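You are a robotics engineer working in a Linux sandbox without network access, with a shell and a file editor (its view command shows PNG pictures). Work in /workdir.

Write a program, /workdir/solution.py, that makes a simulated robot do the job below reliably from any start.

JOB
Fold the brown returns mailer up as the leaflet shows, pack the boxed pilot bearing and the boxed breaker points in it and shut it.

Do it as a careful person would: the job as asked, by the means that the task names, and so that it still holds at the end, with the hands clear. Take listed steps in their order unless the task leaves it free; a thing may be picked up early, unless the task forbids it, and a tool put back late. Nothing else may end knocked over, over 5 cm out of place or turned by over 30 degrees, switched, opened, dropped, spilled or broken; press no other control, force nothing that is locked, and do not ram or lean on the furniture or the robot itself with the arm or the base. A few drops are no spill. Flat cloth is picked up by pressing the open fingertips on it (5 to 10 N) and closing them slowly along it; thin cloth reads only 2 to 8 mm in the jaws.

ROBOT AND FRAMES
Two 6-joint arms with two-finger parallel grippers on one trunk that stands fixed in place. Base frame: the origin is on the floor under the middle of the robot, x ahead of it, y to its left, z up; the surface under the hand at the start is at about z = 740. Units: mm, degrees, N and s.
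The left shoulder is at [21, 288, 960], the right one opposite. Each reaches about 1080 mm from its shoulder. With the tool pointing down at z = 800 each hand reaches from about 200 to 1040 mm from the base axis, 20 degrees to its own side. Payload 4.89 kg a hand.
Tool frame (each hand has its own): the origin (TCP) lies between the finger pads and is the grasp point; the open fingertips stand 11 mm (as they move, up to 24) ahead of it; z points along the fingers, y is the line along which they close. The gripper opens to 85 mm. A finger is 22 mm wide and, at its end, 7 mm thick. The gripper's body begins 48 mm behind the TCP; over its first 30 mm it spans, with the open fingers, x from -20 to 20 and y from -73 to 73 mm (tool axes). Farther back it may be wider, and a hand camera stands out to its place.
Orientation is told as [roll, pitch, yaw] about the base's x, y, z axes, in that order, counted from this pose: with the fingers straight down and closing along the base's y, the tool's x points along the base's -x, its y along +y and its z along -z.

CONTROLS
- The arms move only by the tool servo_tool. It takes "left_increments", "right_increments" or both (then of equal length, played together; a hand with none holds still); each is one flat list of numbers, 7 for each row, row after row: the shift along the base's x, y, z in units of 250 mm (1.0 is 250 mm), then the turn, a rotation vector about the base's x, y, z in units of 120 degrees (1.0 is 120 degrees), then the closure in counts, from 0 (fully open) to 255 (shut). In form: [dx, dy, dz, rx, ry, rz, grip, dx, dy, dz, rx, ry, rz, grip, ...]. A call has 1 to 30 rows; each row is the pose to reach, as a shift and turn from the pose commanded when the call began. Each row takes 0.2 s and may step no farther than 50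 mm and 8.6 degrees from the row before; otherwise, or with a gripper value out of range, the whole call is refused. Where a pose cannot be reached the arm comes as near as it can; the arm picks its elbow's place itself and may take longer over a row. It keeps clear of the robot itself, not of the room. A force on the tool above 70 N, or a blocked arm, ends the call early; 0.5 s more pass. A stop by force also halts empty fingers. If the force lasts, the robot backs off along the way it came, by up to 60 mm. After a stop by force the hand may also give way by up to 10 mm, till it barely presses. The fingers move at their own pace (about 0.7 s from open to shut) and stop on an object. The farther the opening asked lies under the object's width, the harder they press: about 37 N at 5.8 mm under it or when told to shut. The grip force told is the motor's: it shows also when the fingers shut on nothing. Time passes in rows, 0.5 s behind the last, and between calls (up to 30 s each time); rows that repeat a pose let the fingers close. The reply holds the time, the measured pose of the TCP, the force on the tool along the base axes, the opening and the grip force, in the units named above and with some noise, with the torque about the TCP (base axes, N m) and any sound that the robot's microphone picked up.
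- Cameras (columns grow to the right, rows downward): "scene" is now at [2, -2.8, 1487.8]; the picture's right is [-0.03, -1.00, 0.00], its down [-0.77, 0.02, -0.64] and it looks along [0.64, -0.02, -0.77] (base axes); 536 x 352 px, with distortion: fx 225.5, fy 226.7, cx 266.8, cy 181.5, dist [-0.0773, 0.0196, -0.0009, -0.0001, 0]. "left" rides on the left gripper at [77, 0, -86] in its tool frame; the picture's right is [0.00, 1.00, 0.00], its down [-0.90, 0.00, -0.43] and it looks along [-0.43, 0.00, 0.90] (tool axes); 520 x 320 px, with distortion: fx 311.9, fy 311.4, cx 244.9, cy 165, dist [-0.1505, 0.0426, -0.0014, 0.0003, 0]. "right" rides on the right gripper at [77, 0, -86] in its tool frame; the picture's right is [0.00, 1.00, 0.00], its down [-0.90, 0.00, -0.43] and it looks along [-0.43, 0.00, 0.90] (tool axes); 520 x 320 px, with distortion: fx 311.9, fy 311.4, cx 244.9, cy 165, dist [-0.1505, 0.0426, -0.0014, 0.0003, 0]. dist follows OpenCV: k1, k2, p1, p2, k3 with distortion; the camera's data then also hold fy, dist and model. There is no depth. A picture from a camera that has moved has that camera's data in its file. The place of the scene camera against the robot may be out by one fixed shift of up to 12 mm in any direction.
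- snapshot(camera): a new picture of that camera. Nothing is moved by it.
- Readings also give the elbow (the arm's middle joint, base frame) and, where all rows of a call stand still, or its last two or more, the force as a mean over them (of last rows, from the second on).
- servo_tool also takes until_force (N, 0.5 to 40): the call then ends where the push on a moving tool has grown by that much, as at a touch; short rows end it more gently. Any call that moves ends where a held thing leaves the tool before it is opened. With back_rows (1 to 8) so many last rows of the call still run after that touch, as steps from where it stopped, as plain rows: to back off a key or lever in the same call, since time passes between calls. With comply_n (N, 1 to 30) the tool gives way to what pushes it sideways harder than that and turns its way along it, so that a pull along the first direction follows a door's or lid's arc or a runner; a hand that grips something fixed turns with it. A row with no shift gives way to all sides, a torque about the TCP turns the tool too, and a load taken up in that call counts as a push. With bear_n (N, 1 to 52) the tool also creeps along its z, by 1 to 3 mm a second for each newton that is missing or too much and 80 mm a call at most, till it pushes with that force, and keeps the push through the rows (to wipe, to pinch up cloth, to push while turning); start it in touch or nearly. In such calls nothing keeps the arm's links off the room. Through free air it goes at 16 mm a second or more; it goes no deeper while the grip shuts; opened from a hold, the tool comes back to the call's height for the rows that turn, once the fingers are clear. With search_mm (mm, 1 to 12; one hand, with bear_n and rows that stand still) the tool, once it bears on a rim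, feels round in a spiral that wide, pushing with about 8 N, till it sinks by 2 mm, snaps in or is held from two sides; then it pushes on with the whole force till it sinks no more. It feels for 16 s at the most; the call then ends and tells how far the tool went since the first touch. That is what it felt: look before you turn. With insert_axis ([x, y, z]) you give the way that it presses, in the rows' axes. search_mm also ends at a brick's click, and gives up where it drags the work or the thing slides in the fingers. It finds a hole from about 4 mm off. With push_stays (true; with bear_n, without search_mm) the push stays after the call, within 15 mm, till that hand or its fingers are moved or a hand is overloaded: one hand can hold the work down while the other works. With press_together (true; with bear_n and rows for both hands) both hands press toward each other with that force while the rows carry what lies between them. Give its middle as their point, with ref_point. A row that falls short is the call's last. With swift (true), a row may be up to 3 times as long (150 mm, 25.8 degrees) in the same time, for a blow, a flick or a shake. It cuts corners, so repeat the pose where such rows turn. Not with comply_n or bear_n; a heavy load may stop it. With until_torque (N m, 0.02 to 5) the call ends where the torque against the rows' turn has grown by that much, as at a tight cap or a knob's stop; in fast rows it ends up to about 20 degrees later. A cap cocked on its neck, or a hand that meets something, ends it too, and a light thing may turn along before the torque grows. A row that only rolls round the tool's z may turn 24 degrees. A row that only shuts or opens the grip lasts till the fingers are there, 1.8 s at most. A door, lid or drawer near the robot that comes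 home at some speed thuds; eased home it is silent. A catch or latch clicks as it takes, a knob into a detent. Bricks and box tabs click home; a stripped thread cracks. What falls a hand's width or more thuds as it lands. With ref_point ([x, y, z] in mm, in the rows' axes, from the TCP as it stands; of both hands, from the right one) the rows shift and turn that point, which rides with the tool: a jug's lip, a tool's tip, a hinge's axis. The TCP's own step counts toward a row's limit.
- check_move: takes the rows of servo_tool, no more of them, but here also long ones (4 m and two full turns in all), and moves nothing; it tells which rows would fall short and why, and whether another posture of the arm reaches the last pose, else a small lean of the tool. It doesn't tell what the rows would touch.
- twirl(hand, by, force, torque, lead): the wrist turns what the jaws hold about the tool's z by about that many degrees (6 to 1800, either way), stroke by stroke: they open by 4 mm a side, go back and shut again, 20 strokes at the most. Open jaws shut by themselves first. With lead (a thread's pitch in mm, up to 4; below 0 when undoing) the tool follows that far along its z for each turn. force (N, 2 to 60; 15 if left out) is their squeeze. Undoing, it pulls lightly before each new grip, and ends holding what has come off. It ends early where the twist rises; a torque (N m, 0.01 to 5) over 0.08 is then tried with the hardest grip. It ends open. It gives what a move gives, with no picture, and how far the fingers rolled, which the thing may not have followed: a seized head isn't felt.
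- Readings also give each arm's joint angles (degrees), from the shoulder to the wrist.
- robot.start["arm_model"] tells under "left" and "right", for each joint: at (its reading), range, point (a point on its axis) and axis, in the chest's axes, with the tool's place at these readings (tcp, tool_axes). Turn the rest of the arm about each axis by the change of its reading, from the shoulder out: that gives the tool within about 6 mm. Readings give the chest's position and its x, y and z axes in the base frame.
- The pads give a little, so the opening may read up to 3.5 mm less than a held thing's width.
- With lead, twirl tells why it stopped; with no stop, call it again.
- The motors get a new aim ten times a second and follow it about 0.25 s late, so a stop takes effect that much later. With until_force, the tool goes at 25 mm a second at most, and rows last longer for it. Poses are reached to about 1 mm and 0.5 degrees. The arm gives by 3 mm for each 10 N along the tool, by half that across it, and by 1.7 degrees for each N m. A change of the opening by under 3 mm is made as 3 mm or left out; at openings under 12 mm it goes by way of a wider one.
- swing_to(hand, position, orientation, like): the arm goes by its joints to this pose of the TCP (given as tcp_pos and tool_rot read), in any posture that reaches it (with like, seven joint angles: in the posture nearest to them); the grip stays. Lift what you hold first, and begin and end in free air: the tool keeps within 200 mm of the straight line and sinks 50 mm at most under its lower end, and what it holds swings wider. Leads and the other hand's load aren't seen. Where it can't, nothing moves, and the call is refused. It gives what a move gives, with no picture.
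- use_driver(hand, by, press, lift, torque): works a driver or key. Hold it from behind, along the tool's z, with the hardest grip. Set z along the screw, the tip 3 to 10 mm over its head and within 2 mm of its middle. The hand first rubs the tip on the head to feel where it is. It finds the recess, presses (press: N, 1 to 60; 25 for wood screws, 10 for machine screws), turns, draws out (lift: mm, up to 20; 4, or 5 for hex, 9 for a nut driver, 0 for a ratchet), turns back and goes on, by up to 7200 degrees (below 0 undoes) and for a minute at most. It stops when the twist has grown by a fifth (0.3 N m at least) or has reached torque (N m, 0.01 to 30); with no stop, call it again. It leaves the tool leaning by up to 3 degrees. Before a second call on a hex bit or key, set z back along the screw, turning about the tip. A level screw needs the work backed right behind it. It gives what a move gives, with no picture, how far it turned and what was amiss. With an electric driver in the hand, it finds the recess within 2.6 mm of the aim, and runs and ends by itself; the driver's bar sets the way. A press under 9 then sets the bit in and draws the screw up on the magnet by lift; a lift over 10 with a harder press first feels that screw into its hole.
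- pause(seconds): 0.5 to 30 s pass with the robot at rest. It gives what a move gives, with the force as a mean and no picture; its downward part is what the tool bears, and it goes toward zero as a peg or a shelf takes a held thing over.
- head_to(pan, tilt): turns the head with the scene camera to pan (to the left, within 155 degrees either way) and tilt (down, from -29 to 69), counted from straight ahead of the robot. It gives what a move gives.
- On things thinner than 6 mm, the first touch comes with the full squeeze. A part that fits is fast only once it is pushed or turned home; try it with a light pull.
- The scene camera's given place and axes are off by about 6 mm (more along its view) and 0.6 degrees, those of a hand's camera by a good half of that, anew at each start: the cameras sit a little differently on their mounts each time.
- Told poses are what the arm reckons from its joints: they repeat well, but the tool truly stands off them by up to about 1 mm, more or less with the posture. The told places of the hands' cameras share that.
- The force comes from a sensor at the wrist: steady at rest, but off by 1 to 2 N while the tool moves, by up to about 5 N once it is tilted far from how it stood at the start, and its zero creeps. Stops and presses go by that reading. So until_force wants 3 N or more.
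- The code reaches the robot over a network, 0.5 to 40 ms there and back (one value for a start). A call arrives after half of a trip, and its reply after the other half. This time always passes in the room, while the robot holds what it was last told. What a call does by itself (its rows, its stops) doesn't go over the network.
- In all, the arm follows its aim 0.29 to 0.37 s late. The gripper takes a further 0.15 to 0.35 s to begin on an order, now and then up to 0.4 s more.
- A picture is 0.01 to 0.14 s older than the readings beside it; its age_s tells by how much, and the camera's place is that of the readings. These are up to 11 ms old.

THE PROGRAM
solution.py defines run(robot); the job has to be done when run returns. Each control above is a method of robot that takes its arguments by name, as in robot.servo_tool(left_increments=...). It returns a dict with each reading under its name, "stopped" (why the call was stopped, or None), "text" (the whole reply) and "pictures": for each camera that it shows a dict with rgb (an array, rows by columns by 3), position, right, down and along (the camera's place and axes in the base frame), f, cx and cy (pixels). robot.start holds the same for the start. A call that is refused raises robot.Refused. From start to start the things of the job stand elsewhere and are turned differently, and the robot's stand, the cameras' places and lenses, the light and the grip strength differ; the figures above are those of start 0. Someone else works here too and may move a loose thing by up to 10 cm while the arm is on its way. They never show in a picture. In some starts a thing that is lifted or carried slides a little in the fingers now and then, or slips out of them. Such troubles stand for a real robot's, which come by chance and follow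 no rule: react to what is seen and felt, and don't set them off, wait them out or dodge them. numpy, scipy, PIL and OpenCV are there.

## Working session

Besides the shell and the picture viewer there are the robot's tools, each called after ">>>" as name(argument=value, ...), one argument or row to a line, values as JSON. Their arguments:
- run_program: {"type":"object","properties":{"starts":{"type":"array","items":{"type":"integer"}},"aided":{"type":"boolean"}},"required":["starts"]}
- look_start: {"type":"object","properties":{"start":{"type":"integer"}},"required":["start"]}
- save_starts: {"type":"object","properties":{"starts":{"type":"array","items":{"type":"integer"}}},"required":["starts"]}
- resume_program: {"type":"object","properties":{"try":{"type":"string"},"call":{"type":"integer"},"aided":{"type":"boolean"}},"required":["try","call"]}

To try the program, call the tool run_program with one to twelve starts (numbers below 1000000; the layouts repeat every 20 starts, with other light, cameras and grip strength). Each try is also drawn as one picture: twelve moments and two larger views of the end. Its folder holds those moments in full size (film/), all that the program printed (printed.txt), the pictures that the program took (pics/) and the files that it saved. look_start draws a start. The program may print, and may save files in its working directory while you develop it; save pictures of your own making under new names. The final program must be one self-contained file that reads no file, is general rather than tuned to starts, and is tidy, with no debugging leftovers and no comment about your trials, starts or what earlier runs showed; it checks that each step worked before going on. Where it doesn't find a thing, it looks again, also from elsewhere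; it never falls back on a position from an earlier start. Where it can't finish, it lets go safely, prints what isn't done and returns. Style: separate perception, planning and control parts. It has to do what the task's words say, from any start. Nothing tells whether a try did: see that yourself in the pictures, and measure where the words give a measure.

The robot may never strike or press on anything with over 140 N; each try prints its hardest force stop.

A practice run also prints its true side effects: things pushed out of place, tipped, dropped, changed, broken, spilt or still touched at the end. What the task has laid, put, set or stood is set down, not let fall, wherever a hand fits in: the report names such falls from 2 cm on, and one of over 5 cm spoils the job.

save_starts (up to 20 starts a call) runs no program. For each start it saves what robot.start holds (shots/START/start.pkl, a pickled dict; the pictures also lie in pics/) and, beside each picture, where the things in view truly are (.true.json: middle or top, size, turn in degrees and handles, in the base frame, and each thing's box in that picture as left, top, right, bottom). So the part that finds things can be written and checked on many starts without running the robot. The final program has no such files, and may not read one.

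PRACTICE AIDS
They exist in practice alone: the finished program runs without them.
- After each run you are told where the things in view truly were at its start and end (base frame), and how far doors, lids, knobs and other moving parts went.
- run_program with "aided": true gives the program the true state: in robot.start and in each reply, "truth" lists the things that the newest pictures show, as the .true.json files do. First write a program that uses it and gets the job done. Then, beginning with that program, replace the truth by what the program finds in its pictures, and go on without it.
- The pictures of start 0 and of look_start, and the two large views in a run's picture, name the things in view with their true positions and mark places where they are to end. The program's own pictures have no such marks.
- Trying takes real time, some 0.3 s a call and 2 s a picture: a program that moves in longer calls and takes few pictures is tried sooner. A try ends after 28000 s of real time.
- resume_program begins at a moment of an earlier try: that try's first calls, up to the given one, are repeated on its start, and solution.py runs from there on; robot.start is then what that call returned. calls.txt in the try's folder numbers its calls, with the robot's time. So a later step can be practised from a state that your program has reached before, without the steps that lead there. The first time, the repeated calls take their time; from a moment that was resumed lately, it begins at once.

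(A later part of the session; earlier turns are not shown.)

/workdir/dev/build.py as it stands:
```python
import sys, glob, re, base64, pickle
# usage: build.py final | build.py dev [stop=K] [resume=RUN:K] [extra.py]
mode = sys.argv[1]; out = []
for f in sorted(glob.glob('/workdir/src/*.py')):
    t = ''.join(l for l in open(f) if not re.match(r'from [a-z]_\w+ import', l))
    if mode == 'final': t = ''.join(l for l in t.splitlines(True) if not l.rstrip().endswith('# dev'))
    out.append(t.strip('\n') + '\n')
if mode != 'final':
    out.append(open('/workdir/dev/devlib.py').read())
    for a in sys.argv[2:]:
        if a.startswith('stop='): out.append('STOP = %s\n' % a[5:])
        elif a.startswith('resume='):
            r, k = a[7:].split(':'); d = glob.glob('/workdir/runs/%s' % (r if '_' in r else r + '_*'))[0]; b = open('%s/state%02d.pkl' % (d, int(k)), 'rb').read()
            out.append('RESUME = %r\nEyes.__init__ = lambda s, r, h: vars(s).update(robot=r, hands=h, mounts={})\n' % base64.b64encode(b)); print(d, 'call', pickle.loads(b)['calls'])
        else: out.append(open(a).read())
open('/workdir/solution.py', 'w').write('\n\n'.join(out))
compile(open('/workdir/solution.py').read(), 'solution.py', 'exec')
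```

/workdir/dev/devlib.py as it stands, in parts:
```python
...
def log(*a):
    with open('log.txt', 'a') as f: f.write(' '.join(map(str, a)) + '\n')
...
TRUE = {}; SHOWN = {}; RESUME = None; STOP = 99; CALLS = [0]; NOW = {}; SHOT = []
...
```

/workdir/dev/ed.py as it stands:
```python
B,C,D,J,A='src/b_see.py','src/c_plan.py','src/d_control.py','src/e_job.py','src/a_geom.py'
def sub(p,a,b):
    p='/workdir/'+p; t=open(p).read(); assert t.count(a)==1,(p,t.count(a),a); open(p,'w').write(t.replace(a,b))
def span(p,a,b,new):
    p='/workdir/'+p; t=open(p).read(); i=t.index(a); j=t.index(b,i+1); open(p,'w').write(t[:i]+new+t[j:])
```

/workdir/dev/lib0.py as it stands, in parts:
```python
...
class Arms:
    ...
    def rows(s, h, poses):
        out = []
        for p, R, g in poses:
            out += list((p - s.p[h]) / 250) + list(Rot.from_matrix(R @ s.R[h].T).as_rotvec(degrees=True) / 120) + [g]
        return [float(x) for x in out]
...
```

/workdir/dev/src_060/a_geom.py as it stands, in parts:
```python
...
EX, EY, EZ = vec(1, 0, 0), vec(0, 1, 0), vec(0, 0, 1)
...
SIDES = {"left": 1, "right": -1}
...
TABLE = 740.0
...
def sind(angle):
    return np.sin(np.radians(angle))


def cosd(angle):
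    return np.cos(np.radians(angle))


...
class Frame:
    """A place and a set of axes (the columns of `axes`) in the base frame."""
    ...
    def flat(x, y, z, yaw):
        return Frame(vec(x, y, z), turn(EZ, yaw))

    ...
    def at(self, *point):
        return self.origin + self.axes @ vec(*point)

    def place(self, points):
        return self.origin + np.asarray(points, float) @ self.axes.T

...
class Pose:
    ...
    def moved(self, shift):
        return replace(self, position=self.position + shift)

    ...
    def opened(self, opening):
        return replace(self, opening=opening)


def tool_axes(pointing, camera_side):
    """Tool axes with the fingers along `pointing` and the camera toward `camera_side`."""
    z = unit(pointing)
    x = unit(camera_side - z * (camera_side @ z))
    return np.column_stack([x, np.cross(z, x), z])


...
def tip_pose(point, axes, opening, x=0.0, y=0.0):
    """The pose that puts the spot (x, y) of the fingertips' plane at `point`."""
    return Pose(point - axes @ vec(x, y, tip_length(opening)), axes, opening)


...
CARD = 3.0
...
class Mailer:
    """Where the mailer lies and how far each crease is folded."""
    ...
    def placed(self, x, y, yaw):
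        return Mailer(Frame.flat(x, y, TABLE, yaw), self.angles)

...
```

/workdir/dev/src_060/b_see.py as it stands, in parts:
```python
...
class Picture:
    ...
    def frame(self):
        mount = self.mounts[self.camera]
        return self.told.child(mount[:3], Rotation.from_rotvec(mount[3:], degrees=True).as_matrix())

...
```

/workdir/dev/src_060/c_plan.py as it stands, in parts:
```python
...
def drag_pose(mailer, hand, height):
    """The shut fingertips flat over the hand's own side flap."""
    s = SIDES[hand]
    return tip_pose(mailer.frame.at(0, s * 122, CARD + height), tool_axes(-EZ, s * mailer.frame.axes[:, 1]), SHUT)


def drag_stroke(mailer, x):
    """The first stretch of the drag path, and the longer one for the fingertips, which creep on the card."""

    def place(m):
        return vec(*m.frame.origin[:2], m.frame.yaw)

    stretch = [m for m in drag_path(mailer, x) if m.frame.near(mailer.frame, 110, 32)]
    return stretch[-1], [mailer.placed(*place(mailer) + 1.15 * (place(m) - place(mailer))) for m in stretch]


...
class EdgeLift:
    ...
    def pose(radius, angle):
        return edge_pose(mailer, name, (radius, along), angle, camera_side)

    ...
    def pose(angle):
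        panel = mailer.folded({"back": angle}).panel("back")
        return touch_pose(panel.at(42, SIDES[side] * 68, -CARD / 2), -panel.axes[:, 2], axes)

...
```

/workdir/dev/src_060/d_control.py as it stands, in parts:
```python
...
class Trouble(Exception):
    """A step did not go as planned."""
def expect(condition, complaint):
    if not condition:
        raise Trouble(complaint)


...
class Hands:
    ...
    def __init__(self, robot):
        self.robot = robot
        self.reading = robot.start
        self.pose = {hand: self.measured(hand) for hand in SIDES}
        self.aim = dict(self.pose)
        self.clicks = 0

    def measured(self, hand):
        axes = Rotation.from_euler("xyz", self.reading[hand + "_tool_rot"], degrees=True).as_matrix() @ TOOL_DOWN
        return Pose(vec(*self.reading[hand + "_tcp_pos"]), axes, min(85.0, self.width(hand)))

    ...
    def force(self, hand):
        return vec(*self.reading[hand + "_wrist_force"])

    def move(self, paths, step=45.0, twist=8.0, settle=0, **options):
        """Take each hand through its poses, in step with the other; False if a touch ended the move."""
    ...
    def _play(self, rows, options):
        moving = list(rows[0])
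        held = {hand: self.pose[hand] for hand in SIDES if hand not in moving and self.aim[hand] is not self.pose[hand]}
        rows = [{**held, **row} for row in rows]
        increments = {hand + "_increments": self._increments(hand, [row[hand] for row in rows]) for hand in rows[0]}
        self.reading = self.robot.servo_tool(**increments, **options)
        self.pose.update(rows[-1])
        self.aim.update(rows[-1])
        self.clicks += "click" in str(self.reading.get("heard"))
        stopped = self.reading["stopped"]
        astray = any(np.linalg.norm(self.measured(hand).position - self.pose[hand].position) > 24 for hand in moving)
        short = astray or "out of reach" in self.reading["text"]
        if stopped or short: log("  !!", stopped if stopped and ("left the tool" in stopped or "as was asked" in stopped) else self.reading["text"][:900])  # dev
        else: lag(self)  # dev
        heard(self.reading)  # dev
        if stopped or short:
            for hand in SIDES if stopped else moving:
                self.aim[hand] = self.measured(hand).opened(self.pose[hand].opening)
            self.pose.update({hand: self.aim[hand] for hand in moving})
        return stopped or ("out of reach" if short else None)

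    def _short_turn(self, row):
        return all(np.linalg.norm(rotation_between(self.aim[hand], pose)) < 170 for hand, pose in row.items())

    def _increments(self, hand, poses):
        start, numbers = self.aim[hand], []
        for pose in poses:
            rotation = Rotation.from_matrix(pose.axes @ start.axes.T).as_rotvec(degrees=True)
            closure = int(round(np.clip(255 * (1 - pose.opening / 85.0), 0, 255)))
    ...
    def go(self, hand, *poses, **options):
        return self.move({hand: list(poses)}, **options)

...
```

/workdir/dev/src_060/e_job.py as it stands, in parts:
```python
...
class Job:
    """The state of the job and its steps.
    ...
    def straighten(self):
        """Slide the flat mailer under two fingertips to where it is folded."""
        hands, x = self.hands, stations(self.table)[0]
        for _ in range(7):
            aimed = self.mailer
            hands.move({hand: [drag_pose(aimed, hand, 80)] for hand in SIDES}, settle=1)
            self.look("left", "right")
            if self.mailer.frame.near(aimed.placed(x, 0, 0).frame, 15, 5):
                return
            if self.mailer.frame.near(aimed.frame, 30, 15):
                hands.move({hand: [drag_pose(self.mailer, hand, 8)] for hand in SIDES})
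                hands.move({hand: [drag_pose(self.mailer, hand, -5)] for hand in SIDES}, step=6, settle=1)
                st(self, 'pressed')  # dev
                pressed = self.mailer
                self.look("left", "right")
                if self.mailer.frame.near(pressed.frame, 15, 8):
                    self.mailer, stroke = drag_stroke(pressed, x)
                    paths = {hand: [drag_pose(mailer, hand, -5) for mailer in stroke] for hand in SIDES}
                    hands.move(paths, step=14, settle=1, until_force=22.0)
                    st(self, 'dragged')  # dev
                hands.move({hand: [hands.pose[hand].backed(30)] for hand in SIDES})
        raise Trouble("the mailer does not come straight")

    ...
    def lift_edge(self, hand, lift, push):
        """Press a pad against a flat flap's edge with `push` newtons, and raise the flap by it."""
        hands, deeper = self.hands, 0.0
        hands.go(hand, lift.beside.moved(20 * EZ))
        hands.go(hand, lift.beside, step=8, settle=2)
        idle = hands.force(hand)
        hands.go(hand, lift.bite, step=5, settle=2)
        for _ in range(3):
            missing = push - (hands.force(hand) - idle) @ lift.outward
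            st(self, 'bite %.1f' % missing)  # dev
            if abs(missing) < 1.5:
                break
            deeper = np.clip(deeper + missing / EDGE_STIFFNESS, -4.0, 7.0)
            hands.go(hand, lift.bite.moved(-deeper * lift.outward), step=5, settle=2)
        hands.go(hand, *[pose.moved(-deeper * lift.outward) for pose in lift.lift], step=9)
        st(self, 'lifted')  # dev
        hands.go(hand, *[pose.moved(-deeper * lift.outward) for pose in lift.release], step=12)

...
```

```bash
cd /workdir; for r in runs/061_start1{29,30,18,20} runs/056_start104; do echo "#### $r"; sed -n '/^== 2/,/^== 3/p' $r/log.txt | grep "pressed\|dragged\|!!\|stopped in\|_tcp_pos\|joint angles" | cut -c1-110; done
```

```text
#### runs/061_start129
  pressed   t14 L[-2,1,8] w0.0 R[-2,-1,10] w0.0 | 626 7 741 y-57 t0
  dragged   t19 L[4,-2,9] w0.0 R[-5,2,10] w0.0 | 609 4 741 y-33 t0
  pressed   t24 L[-3,1,10] w0.0 R[-2,-1,11] w0.0 | 609 4 741 y-33 t0
  !! stopped in row 11 (right hand): the force on the tool changed by as much as was asked; the commanded pose
  dragged   t29 L[0,1,1] w0.0 R[0,0,1] w0.0 | 607 2 741 y-11 t0
  pressed   t34 L[-2,1,11] w0.0 R[-2,-4,11] w0.0 | 607 2 741 y-11 t0
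  !! stopped in row 13 (right hand): the force on the tool changed by as much as was asked; the commanded pose
  dragged   t37 L[-1,0,2] w0.0 R[0,0,1] w0.0 | 608 1 741 y-3 t0
#### runs/061_start130
  pressed   t39 L[-2,1,9] w0.0 R[-3,-1,11] w0.0 | 687 -89 741 y-51 t0
  dragged   t46 L[4,-1,8] w0.0 R[-6,-1,12] w0.0 | 671 3 741 y-27 t0
  pressed   t51 L[-3,1,9] w0.0 R[-2,0,10] w0.0 | 671 3 741 y-27 t0
  !! stopped in row 10 (right hand): the force on the tool changed by as much as was asked; the commanded pose
  dragged   t55 L[-1,0,1] w0.0 R[1,0,1] w0.0 | 663 2 742 y-14 t0
  pressed   t60 L[0,0,10] w0.0 R[-3,0,11] w0.0 | 663 2 741 y-14 t0
  dragged   t63 L[6,0,8] w0.0 R[-6,0,12] w0.0 | 661 2 741 y-2 t0
#### runs/061_start118
  pressed   t54 L[-2,1,12] w0.0 R[-2,-2,13] w0.0 | 579 -6 741 y12 t0
  dragged   t58 L[-6,0,13] w0.0 R[6,0,11] w0.0 | 565 -2 741 y3 t0
#### runs/061_start120
  pressed   t48 L[-1,1,9] w0.0 R[-3,-1,12] w0.0 | 596 -83 741 y-3 t0
  dragged   t54 L[4,0,8] w0.0 R[-6,-2,14] w0.0 | 565 -4 741 y-1 t0
#### runs/056_start104
  pressed   t54 L[-2,2,15] w0.0 R[-4,-2,17] w0.0 | 509 32 741 y16 t0
  !! stopped in row 7 (left hand): the force on the tool passed its limit at 70 N (the readings are from after
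PRINT Could not raise the front wall: a move was cut short (stopped in row 7 (left hand): the force on the too
  TROUBLE a move was cut short (stopped in row 7 (left hand): the force on the tool passed its limit at 70 N (
  pressed   t74 L[-3,2,17] w0.0 R[-4,-3,17] w0.0 | 512 30 741 y9 t0
  dragged   t78 L[-6,4,16] w0.0 R[-7,3,16] w0.0 | 556 4 741 y1 t0
```

```bash
cd /workdir; cat > dev/x_drag.py <<'EOF'
def true_mailer():
    t = TRUE['@brown returns mailer']; return Mailer(Frame.flat(*t['centre'][:2], TABLE, t['yaw'] + 90))
def dpose(m, hand, h, lean, opening, trail):
    s = SIDES[hand]; out = s * m.frame.axes[:, 1]
    top = out if trail is None else trail
    axes = tool_axes(-EZ * cosd(lean) - top * sind(lean), out)
    low = 11 * abs(axes[2, 0]) + (7 + opening / 2) * abs(axes[2, 1])
    return tip_pose(m.frame.at(0, s * 122, CARD + h + low), axes, opening)
def raise_front(J):
    H = J.hands
    for name, h, lean, opening, trailing in (('base', -5, 0, 0, 0), ('out15', -5, 15, 0, 0), ('trail15', -5, 15, 0, 1), ('open40', -5, 0, 40, 0), ('light', -2.5, 0, 0, 0), ('out30', -5, 30, 0, 0)):
        for goal in (20, 135, 20, 135):
            res = []
            for k in range(4):
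                m = true_mailer(); y = m.frame.origin[1]
                if abs(y - goal) < 20: break
                tr = np.sign(goal - y) * EY if trailing else None
                P = lambda m, hh: {hand: [dpose(m, hand, hh, lean, opening, tr)] for hand in SIDES}
                H.move(P(m, 15)); H.move(P(m, h), step=6, settle=1); f = [H.force(x)[2].round() for x in SIDES]
                ok = H.move(P(m.placed(567, goal, 3), h), step=14, settle=1, until_force=14.0)
                res.append((ok, int(true_mailer().frame.origin[1] - y), *map(int, f)))
                H.move({hand: [H.pose[hand].moved(20 * EZ)] for hand in SIDES})
            log('RES', name, goal, res)
Job.raise_front = raise_front
EOF
python3 dev/build.py dev stop=3 resume=061_start119:2 dev/x_drag.py
```

```text
/workdir/runs/061_start119 call 20
```

>>> resume_program(
  try="061_start119",
  call=20,
  aided=true,
)

```text
start 119: the program ran to its end; ended at 441 s after 368 calls; force stops 0; side effects: none; picture: runs/062_start119/film.png
truly, at the start (base frame, mm): brown returns mailer middle [567.0, 134.0, 741.0], turned -85.0 degrees; boxed pilot bearing middle [659.0, 397.0, 749.0], turned -29.0 degrees; brown returns mailer inside top [571.0, 135.0, 743.0], turned -85.0 degrees; boxed breaker points middle [645.0, -291.0, 749.0], turned -96.0 degrees; brown returns mailer right inner wall middle [582.0, -54.0, 741.0], turned to -0.0 degrees (shut 90.0, open 0.0); brown returns mailer right wall top middle [579.0, -20.0, 741.0], turned to -0.0 degrees (shut 90.0, open 0.0); brown returns mailer right outer wall middle [576.0, 15.0, 741.0], turned to -0.0 degrees (shut 90.0, open 0.0); brown returns mailer right front ear middle [494.0, 21.0, 741.0], turned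 to -0.0 degrees (shut 90.0, open 0.0); brown returns mailer right back ear middle [657.0, 34.0, 741.0], turned to 0.0 degrees (shut 90.0, open 0.0); brown returns mailer left inner wall middle [552.0, 323.0, 741.0], turned to -0.0 degrees (shut 90.0, open 0.0); brown returns mailer left wall top middle [554.0, 289.0, 741.0], turned to -0.0 degrees (shut 90.0, open 0.0); brown returns mailer left back ear middle [639.0, 248.0, 741.0], turned to 0.0 degrees (shut 90.0, open 0.0); brown returns mailer left outer wall middle [557.0, 254.0, 741.0], turned to -0.0 degrees (shut 90.0, open 0.0); brown returns mailer left lid wing middle [723.0, 247.0, 741.0], turned to 0.0 degrees (shut 90.0, open 0.0); brown returns mailer left front ear middle [477.0, 235.0, 741.0], turned to -0.0 degrees (shut 90.0, open 0.0); brown returns mailer right lid wing middle [739.0, 48.0, 741.0], turned to 0.0 degrees (shut 90.0, open 0.0)
truly, at the end (base frame, mm): brown returns mailer middle [574.0, 97.0, 742.0], turned -87.0 degrees; boxed pilot bearing middle [659.0, 397.0, 749.0], turned -29.0 degrees; brown returns mailer inside top [578.0, 98.0, 743.0], turned -87.0 degrees; brown returns mailer left outer wall middle [568.0, 217.0, 741.0], turned to -0.0 degrees (shut 90.0, open 0.0); brown returns mailer right outer wall middle [580.0, -22.0, 741.0], turned to -0.0 degrees (shut 90.0, open 0.0); brown returns mailer right wall top middle [582.0, -57.0, 742.0], turned to 0.8 degrees (shut 90.0, open 0.0); brown returns mailer left wall top middle [566.0, 252.0, 742.0], turned to 0.8 degrees (shut 90.0, open 0.0); brown returns mailer right inner wall middle [584.0, -91.0, 742.0], turned to -0.0 degrees (shut 90.0, open 0.0); brown returns mailer left inner wall middle [565.0, 286.0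, 742.0], turned to -0.1 degrees (shut 90.0, open 0.0); brown returns mailer left back ear middle [650.0, 209.0, 742.0], turned to 0.2 degrees (shut 90.0, open 0.0); brown returns mailer left front ear middle [487.0, 201.0, 742.0], turned to 0.1 degrees (shut 90.0, open 0.0); brown returns mailer right back ear middle [661.0, -6.0, 742.0], turned to 0.1 degrees (shut 90.0, open 0.0); brown returns mailer right front ear middle [498.0, -14.0, 742.0], turned to 0.1 degrees (shut 90.0, open 0.0); brown returns mailer front wall middle [492.0, 93.0, 742.0], turned to 0.1 degrees (shut 90.0, open 0.0); brown returns mailer back wall middle [657.0, 102.0, 742.0], turned to -0.0 degrees (shut 90.0, open 0.0); brown returns mailer left lid wing middle [733.0, 206.0, 742.0], turned to 0.0 degrees (shut 90.0, open 0.0)
truly, parts that move: brown returns mailer right inner wall turns from 90 (shut) to 0 (open) degrees: -0 at the start, -0 to -0 on the way, -0 at the end; brown returns mailer right wall top turns from 90 (shut) to 0 (open) degrees: -0 at the start, -0 to 1.2 on the way, 0.8 at the end; brown returns mailer right outer wall turns from 90 (shut) to 0 (open) degrees: -0 at the start, -0.1 to -0 on the way, -0 at the end; brown returns mailer right front ear turns from 90 (shut) to 0 (open) degrees: -0 at the start, -0 to 0.1 on the way, 0.1 at the end; brown returns mailer right back ear turns from 90 (shut) to 0 (open) degrees: 0 at the start, 0 to 0.1 on the way, 0.1 at the end; brown returns mailer left inner wall turns from 90 (shut) to 0 (open) degrees: -0 at the start, -0.1 to -0 on the way, -0.1 at the end; brown returns mailer left wall top turns from 90 (shut) to 0 (open) degrees: -0 at the start, -0 to 1.3 on the way, 0.8 at the end; brown returns mailer left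 back ear turns from 90 (shut) to 0 (open) degrees: 0 at the start, 0 to 0.2 on the way, 0.2 at the end
The mailer is folded, packed and shut.
```

```bash
cd /workdir; grep "RES\|PRINT" runs/062*/log.txt | cut -c1-200; grep -o "(\w* hand)" runs/062*/log.txt | uniq -c
```

```text
RES base 20 [(False, -4, 12, 11), (False, -6, 12, 11), (False, -5, 13, 11), (False, -11, 11, 11)]
RES base 135 [(False, 6, 12, 12), (False, 7, 11, 12)]
RES base 20 [(False, -7, 12, 11), (False, -6, 12, 12), (False, -5, 13, 12), (False, -4, 13, 13)]
RES base 135 [(False, 12, 12, 12), (False, 7, 12, 11)]
RES out15 20 [(False, -10, 12, 12), (False, -7, 11, 12), (False, -13, 13, 12), (False, -7, 13, 12)]
RES out15 135 [(False, 10, 12, 12), (False, 8, 13, 13), (False, 4, 13, 12), (False, 3, 12, 11)]
RES out15 20 [(False, -9, 13, 13), (False, -6, 12, 12), (False, -19, 12, 12), (False, -10, 11, 12)]
RES out15 135 [(False, 8, 11, 12), (False, 7, 12, 12), (False, 2, 12, 12), (False, 14, 13, 13)]
RES trail15 20 [(False, -12, 14, 11), (False, -9, 12, 12), (False, -4, 13, 12), (False, -4, 14, 13)]
RES trail15 135 [(False, 10, 12, 11), (False, 5, 12, 12), (False, 5, 13, 12), (False, 4, 13, 12)]
RES trail15 20 [(False, -7, 13, 12), (False, -5, 14, 13), (False, -4, 12, 12), (False, -5, 13, 13)]
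RES trail15 135 [(False, 6, 12, 11), (False, 7, 12, 13), (False, 3, 12, 10), (False, 8, 12, 12)]
RES open40 20 [(False, -12, 12, 12), (False, -7, 12, 11), (False, -8, 13, 12), (False, -10, 12, 12)]
RES open40 135 [(False, 5, 12, 10), (False, 8, 14, 11), (False, 7, 13, 12), (False, 7, 13, 13)]
RES open40 20 [(False, -5, 12, 11), (False, -6, 13, 11), (False, -11, 12, 12), (False, -7, 14, 12)]
RES open40 135 [(False, 10, 14, 12), (False, 7, 12, 12), (False, 8, 13, 12), (False, 5, 12, 11)]
RES light 20 [(False, -9, 8, 6), (False, -6, 14, 13), (False, -9, 6, 7), (False, -7, 12, 12)]
RES light 135 [(False, 4, 8, 6), (False, 8, 12, 11), (False, 11, 6, 6), (False, 7, 13, 12)]
RES light 20 [(False, -17, 6, 7), (False, -4, 12, 12), (False, -11, 8, 6), (False, -5, 12, 11)]
RES light 135 [(False, 24, 7, 8), (False, 7, 12, 10), (False, 8, 7, 6), (False, 6, 12, 10)]
RES out30 20 [(False, -6, 11, 13), (False, -4, 12, 13), (False, -7, 13, 13), (False, -4, 10, 13)]
RES out30 135 [(False, 4, 13, 13), (False, 6, 12, 13), (False, 8, 13, 12), (False, 5, 12, 12)]
RES out30 20 [(False, -8, 12, 12), (False, -6, 11, 12), (False, -5, 13, 12), (False, -3, 13, 12)]
RES out30 135 [(False, 10, 11, 13), (False, 5, 13, 13), (False, 3, 12, 12), (False, 9, 13, 13)]
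PRINT The mailer is folded, packed and shut.
      5 (left hand)
      1 (right hand)
      4 (left hand)
      2 (right hand)
      4 (left hand)
      4 (right hand)
      4 (left hand)
      4 (right hand)
      4 (left hand)
      4 (right hand)
      4 (left hand)
      4 (right hand)
      5 (left hand)
      3 (right hand)
      4 (left hand)
      4 (right hand)
      4 (left hand)
      4 (right hand)
      4 (left hand)
      4 (right hand)
      4 (left hand)
      4 (right hand)
      4 (left hand)
      4 (right hand)
```

```bash
cd /workdir; grep -c lag runs/061*/log.txt runs/062*/log.txt; grep -h lag runs/061*/log.txt | head -30; grep -A3 "RES open40 135" runs/062*/log.txt | tail -3 | cut -c1-150; sed -n '/RES open40 135/,/RES light 135/p' runs/062*/log.txt | tail -24 | cut -c1-220
```

```text
runs/061_start117/log.txt:1
runs/061_start118/log.txt:1
runs/061_start119/log.txt:0
runs/061_start120/log.txt:0
runs/061_start129/log.txt:0
runs/061_start130/log.txt:1
runs/062_start119/log.txt:28
  lag right t137 2.9 mm 0.3 deg
  lag right t114 2.6 mm 0.3 deg
  lag left t144 3.0 mm 0.4 deg
  !! stopped in row 2 (left hand): the force on the tool changed by as much as was asked; the commanded pose now lies on the row's line, as far along 
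  lag left t304 3.4 mm 0.0 deg
  lag right t304 3.2 mm 0.1 deg
RES open40 135 [(False, 10, 14, 12), (False, 7, 12, 12), (False, 8, 13, 12), (False, 5, 12, 11)]
  !! stopped in row 2 (left hand): the force on the tool changed by as much as was asked; the commanded pose now lies on the row's line, as far along as the tool got
  lag left t304 3.4 mm 0.0 deg
  lag right t304 3.2 mm 0.1 deg
  lag left t305 2.8 mm 0.1 deg
  !! stopped in row 2 (left hand): the force on the tool changed by as much as was asked; the commanded pose now lies on the row's line, as far along as the tool got
  !! stopped in row 2 (left hand): the force on the tool changed by as much as was asked; the commanded pose now lies on the row's line, as far along as the tool got
  lag left t313 3.2 mm 0.1 deg
  lag right t313 3.3 mm 0.0 deg
  lag left t313 2.6 mm 0.3 deg
  !! stopped in row 2 (left hand): the force on the tool changed by as much as was asked; the commanded pose now lies on the row's line, as far along as the tool got
RES light 20 [(False, -9, 8, 6), (False, -6, 14, 13), (False, -9, 6, 7), (False, -7, 12, 12)]
  !! stopped in row 1 (right hand): the force on the tool changed by as much as was asked; the commanded pose now lies on the row's line, as far along as the tool got
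  lag left t321 3.2 mm 0.0 deg
  lag right t321 3.5 mm 0.1 deg
  lag left t322 2.8 mm 0.4 deg
  lag right t322 3.1 mm 0.3 deg
  !! stopped in row 2 (right hand): the force on the tool changed by as much as was asked; the commanded pose now lies on the row's line, as far along as the tool got
  !! stopped in row 2 (right hand): the force on the tool changed by as much as was asked; the commanded pose now lies on the row's line, as far along as the tool got
  lag left t330 2.7 mm 0.1 deg
  lag right t330 2.7 mm 0.2 deg
  lag right t331 3.3 mm 0.3 deg
  !! stopped in row 2 (right hand): the force on the tool changed by as much as was asked; the commanded pose now lies on the row's line, as far along as the tool got
RES light 135 [(False, 4, 8, 6), (False, 8, 12, 11), (False, 11, 6, 6), (False, 7, 13, 12)]
```

```bash
cd /workdir; python3 - <<'EOF'
import sys; sys.path.insert(0,'dev')
from ed import *
sub(D, """        self.aim = dict(self.pose)
        self.clicks = 0
""", """        self.aim = dict(self.pose)
        self.aim_in_doubt = set()
        self.clicks = 0
""")
span(D, "        if stopped or short:\n            for hand in SIDES if stopped", "    def _short_turn", """        if stopped or short:
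            self.aim_in_doubt.update(SIDES if stopped else moving)
            self._take_aim(self.aim_in_doubt)
            self.pose.update({hand: self.aim[hand] for hand in moving})
        elif len(rows) > 1 and rows[-1] is rows[-2]:
            at_ease = {hand for hand in self.aim_in_doubt if np.linalg.norm(self.force(hand)) < 3}
            self.aim_in_doubt -= at_ease
            self._take_aim(at_ease)
        return stopped or ("out of reach" if short else None)

    def _take_aim(self, hands):
        \"\"\"After a stop the aim is known only from the readings, and well only once a hand rests in free air.\"\"\"
        for hand in hands:
            self.aim[hand] = self.measured(hand).opened(self.pose[hand].opening)

""")
EOF
sed -n '/def _play/,/def _short_turn/p' src/d_control.py
```

```text
    def _play(self, rows, options):
        moving = list(rows[0])
        held = {hand: self.pose[hand] for hand in SIDES if hand not in moving and self.aim[hand] is not self.pose[hand]}
        rows = [{**held, **row} for row in rows]
        increments = {hand + "_increments": self._increments(hand, [row[hand] for row in rows]) for hand in rows[0]}
        self.reading = self.robot.servo_tool(**increments, **options)
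        self.pose.update(rows[-1])
        self.aim.update(rows[-1])
        self.clicks += "click" in str(self.reading.get("heard"))
        stopped = self.reading["stopped"]
        astray = any(np.linalg.norm(self.measured(hand).position - self.pose[hand].position) > 24 for hand in moving)
        short = astray or "out of reach" in self.reading["text"]
        if stopped or short: log("  !!", stopped if stopped and ("left the tool" in stopped or "as was asked" in stopped) else self.reading["text"][:900])  # dev
        else: lag(self)  # dev
        heard(self.reading)  # dev
        if stopped or short:
            self.aim_in_doubt.update(SIDES if stopped else moving)
            self._take_aim(self.aim_in_doubt)
            self.pose.update({hand: self.aim[hand] for hand in moving})
        elif len(rows) > 1 and rows[-1] is rows[-2]:
            at_ease = {hand for hand in self.aim_in_doubt if np.linalg.norm(self.force(hand)) < 3}
            self.aim_in_doubt -= at_ease
            self._take_aim(at_ease)
        return stopped or ("out of reach" if short else None)

    def _take_aim(self, hands):
        """After a stop the aim is known only from the readings, and well only once a hand rests in free air."""
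        for hand in hands:
            self.aim[hand] = self.measured(hand).opened(self.pose[hand].opening)

    def _short_turn(self, row):
```

```bash
cd /workdir; python3 - <<'EOF'
import sys; sys.path.insert(0,'dev')
from ed import *
sub(D, """        moving = list(rows[0])
        held =""", """        moving, rested = list(rows[0]), len(rows) > 1 and rows[-1] is rows[-2]
        held =""")
span(D, "        if stopped or short:\n            self.aim_in_doubt", "    def _short_turn", """        if stopped or short:
            self._read_aim(SIDES if stopped else moving)
            self.pose.update({hand: self.aim[hand] for hand in moving})
            self.aim_in_doubt.update(moving if "until_force" in options else ())
        elif rested:
            # After a touch a hand may stand off its aim; that shows only once it rests in free air.
            at_ease = {hand for hand in self.aim_in_doubt if np.linalg.norm(self.force(hand)) < 3}
            self._read_aim(at_ease)
            self.aim_in_doubt -= at_ease
        return stopped or ("out of reach" if short else None)

    def _read_aim(self, hands):
        self.aim.update({hand: self.measured(hand).opened(self.pose[hand].opening) for hand in hands})

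""")
t=open('dev/x_drag.py').read()
t=t.replace("""for name, h, lean, opening, trailing in (('base', -5, 0, 0, 0), ('out15', -5, 15, 0, 0), ('trail15', -5, 15, 0, 1), ('open40', -5, 0, 40, 0), ('light', -2.5, 0, 0, 0), ('out30', -5, 30, 0, 0)):""",
"""lean = opening = trailing = 0
    for name, h, step, opt in (('f40', -5, 14, dict(until_force=40.0)), ('f30', -5, 14, dict(until_force=30.0)), ('light30', -3, 14, dict(until_force=30.0)), ('slow22', -5, 2.5, dict(until_force=22.0)), ('lightslow22', -3, 2.5, dict(until_force=22.0))):""")
t=t.replace("step=14, settle=1, until_force=14.0", "step=step, settle=1, **opt").replace("H.move(P(m, 15));", "H.move(P(m, 15), settle=1);")
open('dev/x_drag.py','w').write(t)
EOF
python3 dev/build.py dev stop=3 resume=061_start119:2 dev/x_drag.py; sed -i 's/^    lean = /    lean = /' solution.py; tail -18 solution.py | cut -c1-100
```

```text
/workdir/runs/061_start119 call 20
    return tip_pose(m.frame.at(0, s * 122, CARD + h + low), axes, opening)
def raise_front(J):
    H = J.hands
    lean = opening = trailing = 0
    for name, h, step, opt in (('f40', -5, 14, dict(until_force=40.0)), ('f30', -5, 14, dict(until_f
        for goal in (20, 135, 20, 135):
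            res = []
            for k in range(4):
                m = true_mailer(); y = m.frame.origin[1]
                if abs(y - goal) < 20: break
                tr = np.sign(goal - y) * EY if trailing else None
                P = lambda m, hh: {hand: [dpose(m, hand, hh, lean, opening, tr)] for hand in SIDES}
                H.move(P(m, 15), settle=1); H.move(P(m, h), step=6, settle=1); f = [H.force(x)[2].ro
                ok = H.move(P(m.placed(567, goal, 3), h), step=step, settle=1, **opt)
                res.append((ok, int(true_mailer().frame.origin[1] - y), *map(int, f)))
                H.move({hand: [H.pose[hand].moved(20 * EZ)] for hand in SIDES})
            log('RES', name, goal, res)
Job.raise_front = raise_front
```

>>> resume_program(
  try="061_start119",
  call=20,
  aided=true,
)

```text
start 119: the program ran to its end; ended at 292 s after 134 calls; force stops 0; side effects: none; picture: runs/063_start119/film.png
truly, at the start (base frame, mm): brown returns mailer middle [567.0, 134.0, 741.0], turned -85.0 degrees; boxed pilot bearing middle [659.0, 397.0, 749.0], turned -29.0 degrees; brown returns mailer inside top [571.0, 135.0, 743.0], turned -85.0 degrees; boxed breaker points middle [645.0, -291.0, 749.0], turned -96.0 degrees; brown returns mailer right inner wall middle [582.0, -54.0, 741.0], turned to -0.0 degrees (shut 90.0, open 0.0); brown returns mailer right wall top middle [579.0, -20.0, 741.0], turned to -0.0 degrees (shut 90.0, open 0.0); brown returns mailer right outer wall middle [576.0, 15.0, 741.0], turned to -0.0 degrees (shut 90.0, open 0.0); brown returns mailer right front ear middle [494.0, 21.0, 741.0], turned to -0.0 degrees (shut 90.0, open 0.0); brown returns mailer right back ear middle [657.0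, 34.0, 741.0], turned to 0.0 degrees (shut 90.0, open 0.0); brown returns mailer left inner wall middle [552.0, 323.0, 741.0], turned to -0.0 degrees (shut 90.0, open 0.0); brown returns mailer left wall top middle [554.0, 289.0, 741.0], turned to -0.0 degrees (shut 90.0, open 0.0); brown returns mailer left back ear middle [639.0, 248.0, 741.0], turned to 0.0 degrees (shut 90.0, open 0.0); brown returns mailer left outer wall middle [557.0, 254.0, 741.0], turned to -0.0 degrees (shut 90.0, open 0.0); brown returns mailer left lid wing middle [723.0, 247.0, 741.0], turned to 0.0 degrees (shut 90.0, open 0.0); brown returns mailer left front ear middle [477.0, 235.0, 741.0], turned to -0.0 degrees (shut 90.0, open 0.0); brown returns mailer right lid wing middle [739.0, 48.0, 741.0], turned to 0.0 degrees (shut 90.0, open 0.0)
truly, at the end (base frame, mm): brown returns mailer middle [569.0, 130.0, 742.0], turned -87.0 degrees; brown returns mailer inside top [573.0, 130.0, 743.0], turned -87.0 degrees; boxed breaker points middle [679.0, -307.0, 749.0], turned -96.0 degrees; brown returns mailer right outer wall middle [575.0, 10.0, 741.0], turned to -0.0 degrees (shut 90.0, open 0.0); brown returns mailer left outer wall middle [563.0, 250.0, 741.0], turned to -0.0 degrees (shut 90.0, open 0.0); brown returns mailer left wall top middle [561.0, 284.0, 742.0], turned to 0.8 degrees (shut 90.0, open 0.0); brown returns mailer right wall top middle [577.0, -25.0, 742.0], turned to 0.7 degrees (shut 90.0, open 0.0); brown returns mailer left inner wall middle [559.0, 318.0, 742.0], turned to -0.0 degrees (shut 90.0, open 0.0); brown returns mailer right inner wall middle [579.0, -59.0, 742.0], turned to -0.0 degrees (shut 90.0, open 0.0); brown returns mailer right front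 ear middle [493.0, 18.0, 742.0], turned to 0.1 degrees (shut 90.0, open 0.0); brown returns mailer left front ear middle [482.0, 233.0, 742.0], turned to 0.1 degrees (shut 90.0, open 0.0); brown returns mailer right back ear middle [656.0, 26.0, 742.0], turned to 0.1 degrees (shut 90.0, open 0.0); brown returns mailer left back ear middle [645.0, 241.0, 742.0], turned to 0.2 degrees (shut 90.0, open 0.0); brown returns mailer front wall middle [486.0, 125.0, 742.0], turned to 0.1 degrees (shut 90.0, open 0.0); brown returns mailer back wall middle [652.0, 134.0, 741.0], turned to 0.0 degrees (shut 90.0, open 0.0); brown returns mailer right lid wing middle [738.0, 38.0, 742.0], turned to 0.0 degrees (shut 90.0, open 0.0)
truly, parts that move: brown returns mailer right inner wall turns from 90 (shut) to 0 (open) degrees: -0 at the start, -0 to -0 on the way, -0 at the end; brown returns mailer right wall top turns from 90 (shut) to 0 (open) degrees: -0 at the start, -0 to 1 on the way, 0.7 at the end; brown returns mailer right outer wall turns from 90 (shut) to 0 (open) degrees: -0 at the start, -0.1 to -0 on the way, -0 at the end; brown returns mailer right front ear turns from 90 (shut) to 0 (open) degrees: -0 at the start, -0 to 0.1 on the way, 0.1 at the end; brown returns mailer right back ear turns from 90 (shut) to 0 (open) degrees: 0 at the start, 0 to 0.2 on the way, 0.1 at the end; brown returns mailer left inner wall turns from 90 (shut) to 0 (open) degrees: -0 at the start, -0 to -0 on the way, -0 at the end; brown returns mailer left wall top turns from 90 (shut) to 0 (open) degrees: -0 at the start, -0 to 1.2 on the way, 0.8 at the end; brown returns mailer left back ear turns from 90 (shut) to 0 (open) degrees: 0 at the start, 0 to 0.2 on the way, 0.2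 at the end
The mailer is folded, packed and shut.
```

```bash
cd /workdir; grep "RES\|PRINT" runs/063*/log.txt | cut -c1-200; grep -c lag runs/063*/log.txt
```

```text
RES f40 20 [(True, -93, 12, 10), (True, -14, 12, 12)]
RES f40 135 [(True, 92, 12, 12)]
RES f40 20 [(True, -80, 11, 11)]
RES f40 135 [(True, 81, 11, 12)]
RES f30 20 [(True, -81, 12, 10)]
RES f30 135 [(True, 81, 13, 11)]
RES f30 20 [(True, -82, 11, 11)]
RES f30 135 [(True, 81, 11, 12)]
RES light30 20 [(True, -78, 7, 7), (True, -15, 7, 8)]
RES light30 135 [(True, 90, 6, 7), (True, 16, 8, 8)]
RES light30 20 [(True, -88, 8, 6), (True, -16, 8, 8)]
RES light30 135 [(True, 89, 7, 7), (True, 16, 7, 7)]
RES slow22 20 [(False, -79, 13, 9), (True, -24, 11, 10)]
RES slow22 135 [(False, 56, 12, 10), (False, 25, 13, 11), (True, 21, 11, 9)]
RES slow22 20 [(False, -73, 13, 9), (True, -28, 12, 12)]
RES slow22 135 [(False, 12, 11, 11), (False, 54, 11, 12), (True, 32, 11, 11)]
RES lightslow22 20 [(True, -88, 6, 8)]
RES lightslow22 135 [(True, 80, 4, 8)]
RES lightslow22 20 [(True, -81, 8, 7)]
RES lightslow22 135 [(False, 73, 7, 7), (True, 18, 9, 8)]
PRINT The mailer is folded, packed and shut.
4
```

```bash
cd /workdir; python3 - <<'EOF'
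import sys; sys.path.insert(0,'dev')
from ed import *
sub(J, "drag_pose(self.mailer, hand, -5)", "drag_pose(self.mailer, hand, -4)")
sub(J, "drag_pose(mailer, hand, -5) for mailer", "drag_pose(mailer, hand, -4) for mailer")
sub(J, "until_force=22.0", "until_force=40.0")
sub(J, "        for _ in range(7):\n            aimed = self.mailer", "        for _ in range(9):\n            aimed = self.mailer")
sub(C, "1.15 * (place(m)", "1.2 * (place(m)")
sub(J, """            hands.go(hand, lift.bite.moved(-deeper * lift.outward), step=5, settle=2)
""", """            hands.go(hand, lift.bite.moved(-deeper * lift.outward), step=5, settle=2)
        expect(missing < push / 2, "the pad found no hold on the edge")
""")
EOF
cat > dev/x_fault.py <<'EOF'
_st = st; COUNT = {}
def st(J, tag):
    _st(J, tag); COUNT[tag] = COUNT.get(tag, 0) + 1
    if (tag, COUNT[tag]) in FAULTS: raise Trouble('induced at ' + tag)
EOF
echo "FAULTS = {('over', 1), ('astride', 2)}" > dev/x_f.py; python3 dev/build.py dev stop=8 resume=061_start118:6 dev/x_fault.py dev/x_f.py;  sed -n '/^== 6/,/^== 8/p' runs/061_start118/log.txt | grep -v "share\|!!" | cut -c1-200
```

```text
/workdir/runs/061_start118 call 137
== 6 roll the right side in (call 137)
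  under     t240 L[-1,-1,3] w3.1 R[0,3,4] w0.0 back=90 front=60 Louter=10 Rfe=91 | 569 2 757 y1 t10
  over      t246 L[0,2,1] w2.9 R[0,-1,2] w0.0 front=89 Louter=1 Rinner=13 Router=90 Rtop=56 | 569 1 742 y1 t0
  astride   t253 L[1,1,0] w2.9 R[0,-1,6] w27.6 Rinner=60 Rtop=99 | 569 0 742 y1 t0
  squeezed  t256 L[1,1,1] w3.1 R[0,-1,6] w9.1 Rinner=109 Rtop=71 | 569 1 742 y1 t0
  ** t=261.5 click
  rim       t262 L[2,0,0] w3.1 R[-8,0,25] w0.0 Rinner=85 Rtop=94 | 569 0 742 y1 t0
== 7 roll the left side in (call 147)
  holding   t275 L[0,0,1] w25.9 R[-1,1,3] w2.9 | 569 0 745 y1 t3
  seen13 t0 568 2 y1.6 err -0.8 +2.0 +0.6 lid=-1/0
  under     t283 L[0,1,1] w0.0 R[0,2,3] w2.9 | 570 -1 752 y1 t7
  over      t289 L[1,2,2] w0.0 R[-1,0,2] w2.9 Lbe=90 Linner=13 Louter=90 Ltop=55 | 569 -1 742 y1 t0
  astride   t295 L[1,-3,4] w26.9 R[0,3,1] w3.1 Lfe=89 Linner=63 Ltop=98 | 569 1 742 y1 t0
  squeezed  t297 L[0,-3,6] w9.1 R[0,4,2] w3.1 Linner=110 Ltop=70 | 569 1 742 y1 t0
  ** t=303.4 click
  rim       t303 L[-7,0,24] w0.0 R[1,3,2] w2.9 Linner=85 Ltop=94 | 569 0 742 y1 t0
== 8 pack the boxed breaker points (call 167)
```

>>> resume_program(
  try="061_start118",
  call=137,
  aided=true,
)

```text
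start 118: the program ran to its end; ended at 412 s after 79 calls; force stops 0; side effects: none; picture: runs/064_start118/film.png
truly, at the start (base frame, mm): brown returns mailer middle [579.0, -6.0, 741.0], turned -78.0 degrees; boxed pilot bearing middle [692.0, 248.0, 749.0], turned -22.0 degrees; brown returns mailer inside top [583.0, -5.0, 743.0], turned -78.0 degrees; boxed breaker points middle [616.0, -333.0, 749.0], turned 131.0 degrees; brown returns mailer left inner wall middle [539.0, 179.0, 741.0], turned to -0.0 degrees (shut 90.0, open 0.0); brown returns mailer right inner wall middle [619.0, -191.0, 741.0], turned to -0.0 degrees (shut 90.0, open 0.0); brown returns mailer left wall top middle [547.0, 145.0, 741.0], turned to -0.0 degrees (shut 90.0, open 0.0); brown returns mailer left outer wall middle [554.0, 111.0, 741.0], turned to -0.0 degrees (shut 90.0, open 0.0); brown returns mailer right wall top middle [612.0, -157.0, 741.0], turned to -0.0 degrees (shut 90.0, open 0.0); brown returns mailer left front ear middle [477.0, 82.0, 741.0], turned to -0.0 degrees (shut 90.0, open 0.0); brown returns mailer left back ear middle [636.0, 116.0, 741.0], turned to 0.0 degrees (shut 90.0, open 0.0); brown returns mailer right outer wall middle [605.0, -123.0, 741.0], turned to -0.0 degrees (shut 90.0, open 0.0); brown returns mailer right back ear middle [682.0, -94.0, 741.0], turned to 0.0 degrees (shut 90.0, open 0.0); brown returns mailer right lid wing middle [761.0, -69.0, 741.0], turned to 0.0 degrees (shut 90.0, open 0.0); brown returns mailer left lid wing middle [719.0, 126.0, 741.0], turned to 0.0 degrees (shut 90.0, open 0.0); brown returns mailer right front ear middle [522.0, -128.0, 741.0], turned to -0.0 degrees (shut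 90.0, open 0.0)
truly, at the end (base frame, mm): brown returns mailer middle [571.0, 2.0, 741.0], turned -88.0 degrees; boxed pilot bearing middle [692.0, 304.0, 749.0], turned -22.0 degrees; brown returns mailer inside top [575.0, 2.0, 743.0], turned -88.0 degrees; boxed breaker points middle [680.0, -330.0, 749.0], turned 131.0 degrees; brown returns mailer right lid wing middle [628.0, -96.0, 854.0], turned to 0.0 degrees (shut 90.0, open 0.0); brown returns mailer left lid wing middle [620.0, 104.0, 854.0], turned to 0.8 degrees (shut 90.0, open 0.0); brown returns mailer tuck flap middle [626.0, 4.0, 932.0], turned to -0.0 degrees (shut 90.0, open 0.0); brown returns mailer right wall top middle [574.0, -83.0, 804.0], turned to 94.4 degrees (shut 90.0, open 0.0); brown returns mailer left inner wall middle [565.0, 151.0, 792.0], turned to 31.4 degrees (shut 90.0, open 0.0); brown returns mailer left front ear middle [538.0, 86.0, 772.0], turned to 88.4 degrees (shut 90.0, open 0.0); brown returns mailer lid middle [624.0, 4.0, 854.0], turned to 0.2 degrees (shut 90.0, open 0.0); brown returns mailer right outer wall middle [574.0, -86.0, 773.0], turned to 89.6 degrees (shut 90.0, open 0.0); brown returns mailer right inner wall middle [574.0, -79.0, 773.0], turned to 84.9 degrees (shut 90.0, open 0.0); brown returns mailer left wall top middle [565.0, 153.0, 758.0], turned to 52.7 degrees (shut 90.0, open 0.0); brown returns mailer right back ear middle [604.0, -82.0, 772.0], turned to 89.4 degrees (shut 90.0, open 0.0); brown returns mailer left back ear middle [597.0, 90.0, 772.0], turned to 85.0 degrees (shut 90.0, open 0.0)
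truly, parts that move: brown returns mailer left inner wall turns from 90 (shut) to 0 (open) degrees: -0 at the start, -0 to 62.8 on the way, 31.4 at the end; brown returns mailer right inner wall turns from 90 (shut) to 0 (open) degrees: -0 at the start, -0 to 110.4 on the way, 84.9 at the end; brown returns mailer left wall top turns from 90 (shut) to 0 (open) degrees: -0 at the start, -0 to 98.1 on the way, 52.7 at the end; brown returns mailer left outer wall turns from 90 (shut) to 0 (open) degrees: -0 at the start, -0.4 to 90.4 on the way, 12.3 at the end; brown returns mailer right wall top turns from 90 (shut) to 0 (open) degrees: -0 at the start, -0 to 99.3 on the way, 94.4 at the end; brown returns mailer left front ear turns from 90 (shut) to 0 (open) degrees: -0 at the start, -0 to 172 on the way, 88.4 at the end; brown returns mailer left back ear turns from 90 (shut) to 0 (open) degrees: 0 at the start, -49.8 to 158.8 on the way, 85 at the end; brown returns mailer right outer wall turns from 90 (shut) to 0 (open) degrees: -0 at the start, -0 to 90.4 on the way, 89.6 at the end
Could not roll the right side in: induced at over
Could not roll the left side in: induced at astride
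Could not roll the left side in: the side did not fold double
Could not roll the left side in: the side did not fold double
Could not roll the left side in: the side did not fold double
Not done: roll the left side in; pack the boxed breaker points; pack the boxed pilot bearing; fold the right wing in; fold the left wing in; tuck the lid in
```

```bash
cd /workdir; grep -v "share\|left the tool" runs/064*/log.txt | cut -c1-200
```

```text
== 6 roll the right side in (call 137)
  under     t240 L[-1,-1,2] w3.1 R[0,3,5] w0.0 back=91 front=60 Lbe=85 Lfe=93 Louter=10 Rbe=88 Rfe=91 | 570 2 757 y1 t10
  over      t246 L[0,1,1] w2.9 R[0,-1,2] w0.0 front=89 Louter=1 Rinner=13 Router=90 Rtop=56 | 570 1 742 y1 t0
PRINT Could not roll the right side in: induced at over
  TROUBLE induced at over t246 L[0,1,1] w2.9 R[0,-1,2] w0.0 | 570 1 742 y1 t0
  seen1 t0 571 4 y2.3 err +1.2 +5.4 +1.3 back=87/88 lid=3/0
  under     t257 L[0,-1,5] w3.1 R[0,2,5] w0.0 front=60 Louter=11 Rinner=0 Router=48 Rtop=25 | 570 1 758 y0 t11
  over      t263 L[0,1,1] w2.9 R[1,-1,1] w0.0 back=88 front=90 Louter=1 Rinner=10 Router=90 Rtop=61 | 570 1 742 y1 t0
  astride   t269 L[0,3,1] w2.9 R[0,-4,5] w29.3 Rinner=58 Rtop=99 | 570 1 742 y1 t0
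  squeezed  t272 L[0,4,1] w3.1 R[0,-3,6] w9.6 Rinner=110 Rtop=70 | 570 2 742 y1 t0
  ** t=278.3 click
  rim       t278 L[2,0,0] w3.1 R[-4,0,24] w0.0 Rinner=85 Rtop=95 | 570 0 742 y1 t0
== 7 roll the left side in (call 156)
  holding   t292 L[0,0,1] w25.9 R[0,1,3] w2.9 | 571 2 745 y2 t3
  seen2 t0 570 4 y2.9 err -0.7 +1.6 +0.9 lid=-1/0
  under     t300 L[0,1,1] w0.0 R[0,2,4] w2.9 | 571 1 752 y2 t7
  over      t306 L[1,1,2] w0.0 R[-1,0,2] w2.9 Lbe=90 Linner=13 Louter=90 Ltop=55 | 571 2 742 y2 t0
  astride   t311 L[1,-2,3] w28.3 R[0,4,1] w3.1 Lfe=89 Linner=63 Ltop=98 | 571 2 742 y2 t0
PRINT Could not roll the left side in: induced at astride
  TROUBLE induced at astride t311 L[1,-2,3] w28.3 R[0,4,1] w3.1 | 571 2 742 y2 t0
  seen3 t0 570 3 y3.1 err -0.7 +1.4 +1.1 lid=-1/0
  under     t323 L[0,1,2] w0.0 R[-1,2,4] w2.9 Lbe=86 Linner=30 Louter=49 Ltop=53 | 571 1 752 y2 t7
  over      t328 L[1,0,1] w0.0 R[0,1,3] w2.9 | 571 2 742 y2 t0
  astride   t335 L[0,-4,7] w27.6 R[0,3,1] w2.9 Linner=54 Louter=-0 Ltop=76 | 572 3 742 y2 t0
  squeezed  t338 L[0,-1,3] w2.9 R[0,3,1] w2.9 Linner=52 Ltop=80 | 572 2 742 y2 t0
PRINT Could not roll the left side in: the side did not fold double
  TROUBLE the side did not fold double t340 L[1,0,0] w0.0 R[0,2,3] w2.9 Linner=31 Louter=12 | 571 2 742 y2 t0
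  seen4 t0 570 4 y2.8 err -0.6 +1.6 +0.8 lid=-1/0
  under     t351 L[0,1,2] w0.0 R[-1,2,3] w2.9 Ltop=53 | 571 1 752 y2 t7
  over      t357 L[0,0,1] w0.0 R[-1,3,3] w2.9 | 571 2 742 y2 t0
  astride   t363 L[1,0,0] w27.6 R[-1,2,3] w2.9 | 571 2 742 y2 t0
  squeezed  t366 L[0,-1,0] w3.1 R[0,3,3] w2.9 | 571 2 742 y2 t0
PRINT Could not roll the left side in: the side did not fold double
  TROUBLE the side did not fold double t369 L[0,0,0] w0.0 R[-1,2,3] w2.9 | 571 2 742 y2 t0
  seen5 t0 571 4 y3.0 err -0.4 +1.7 +1.0 lid=-1/0
  under     t380 L[0,1,1] w0.0 R[-1,2,3] w2.9 | 571 1 752 y2 t7
  over      t385 L[0,0,0] w0.0 R[-1,2,2] w2.9 | 571 2 742 y2 t0
  astride   t391 L[1,0,0] w28.1 R[-1,2,2] w2.9 | 571 2 742 y2 t0
  squeezed  t394 L[1,-1,0] w3.1 R[-1,3,2] w2.9 | 571 2 742 y2 t0
PRINT Could not roll the left side in: the side did not fold double
  TROUBLE the side did not fold double t397 L[1,0,0] w0.0 R[-1,1,3] w2.9 | 571 2 742 y2 t0
PRINT Not done: roll the left side in; pack the boxed breaker points; pack the boxed pilot bearing; fold the right wing in; fold the left wing in; tuck the lid in
```

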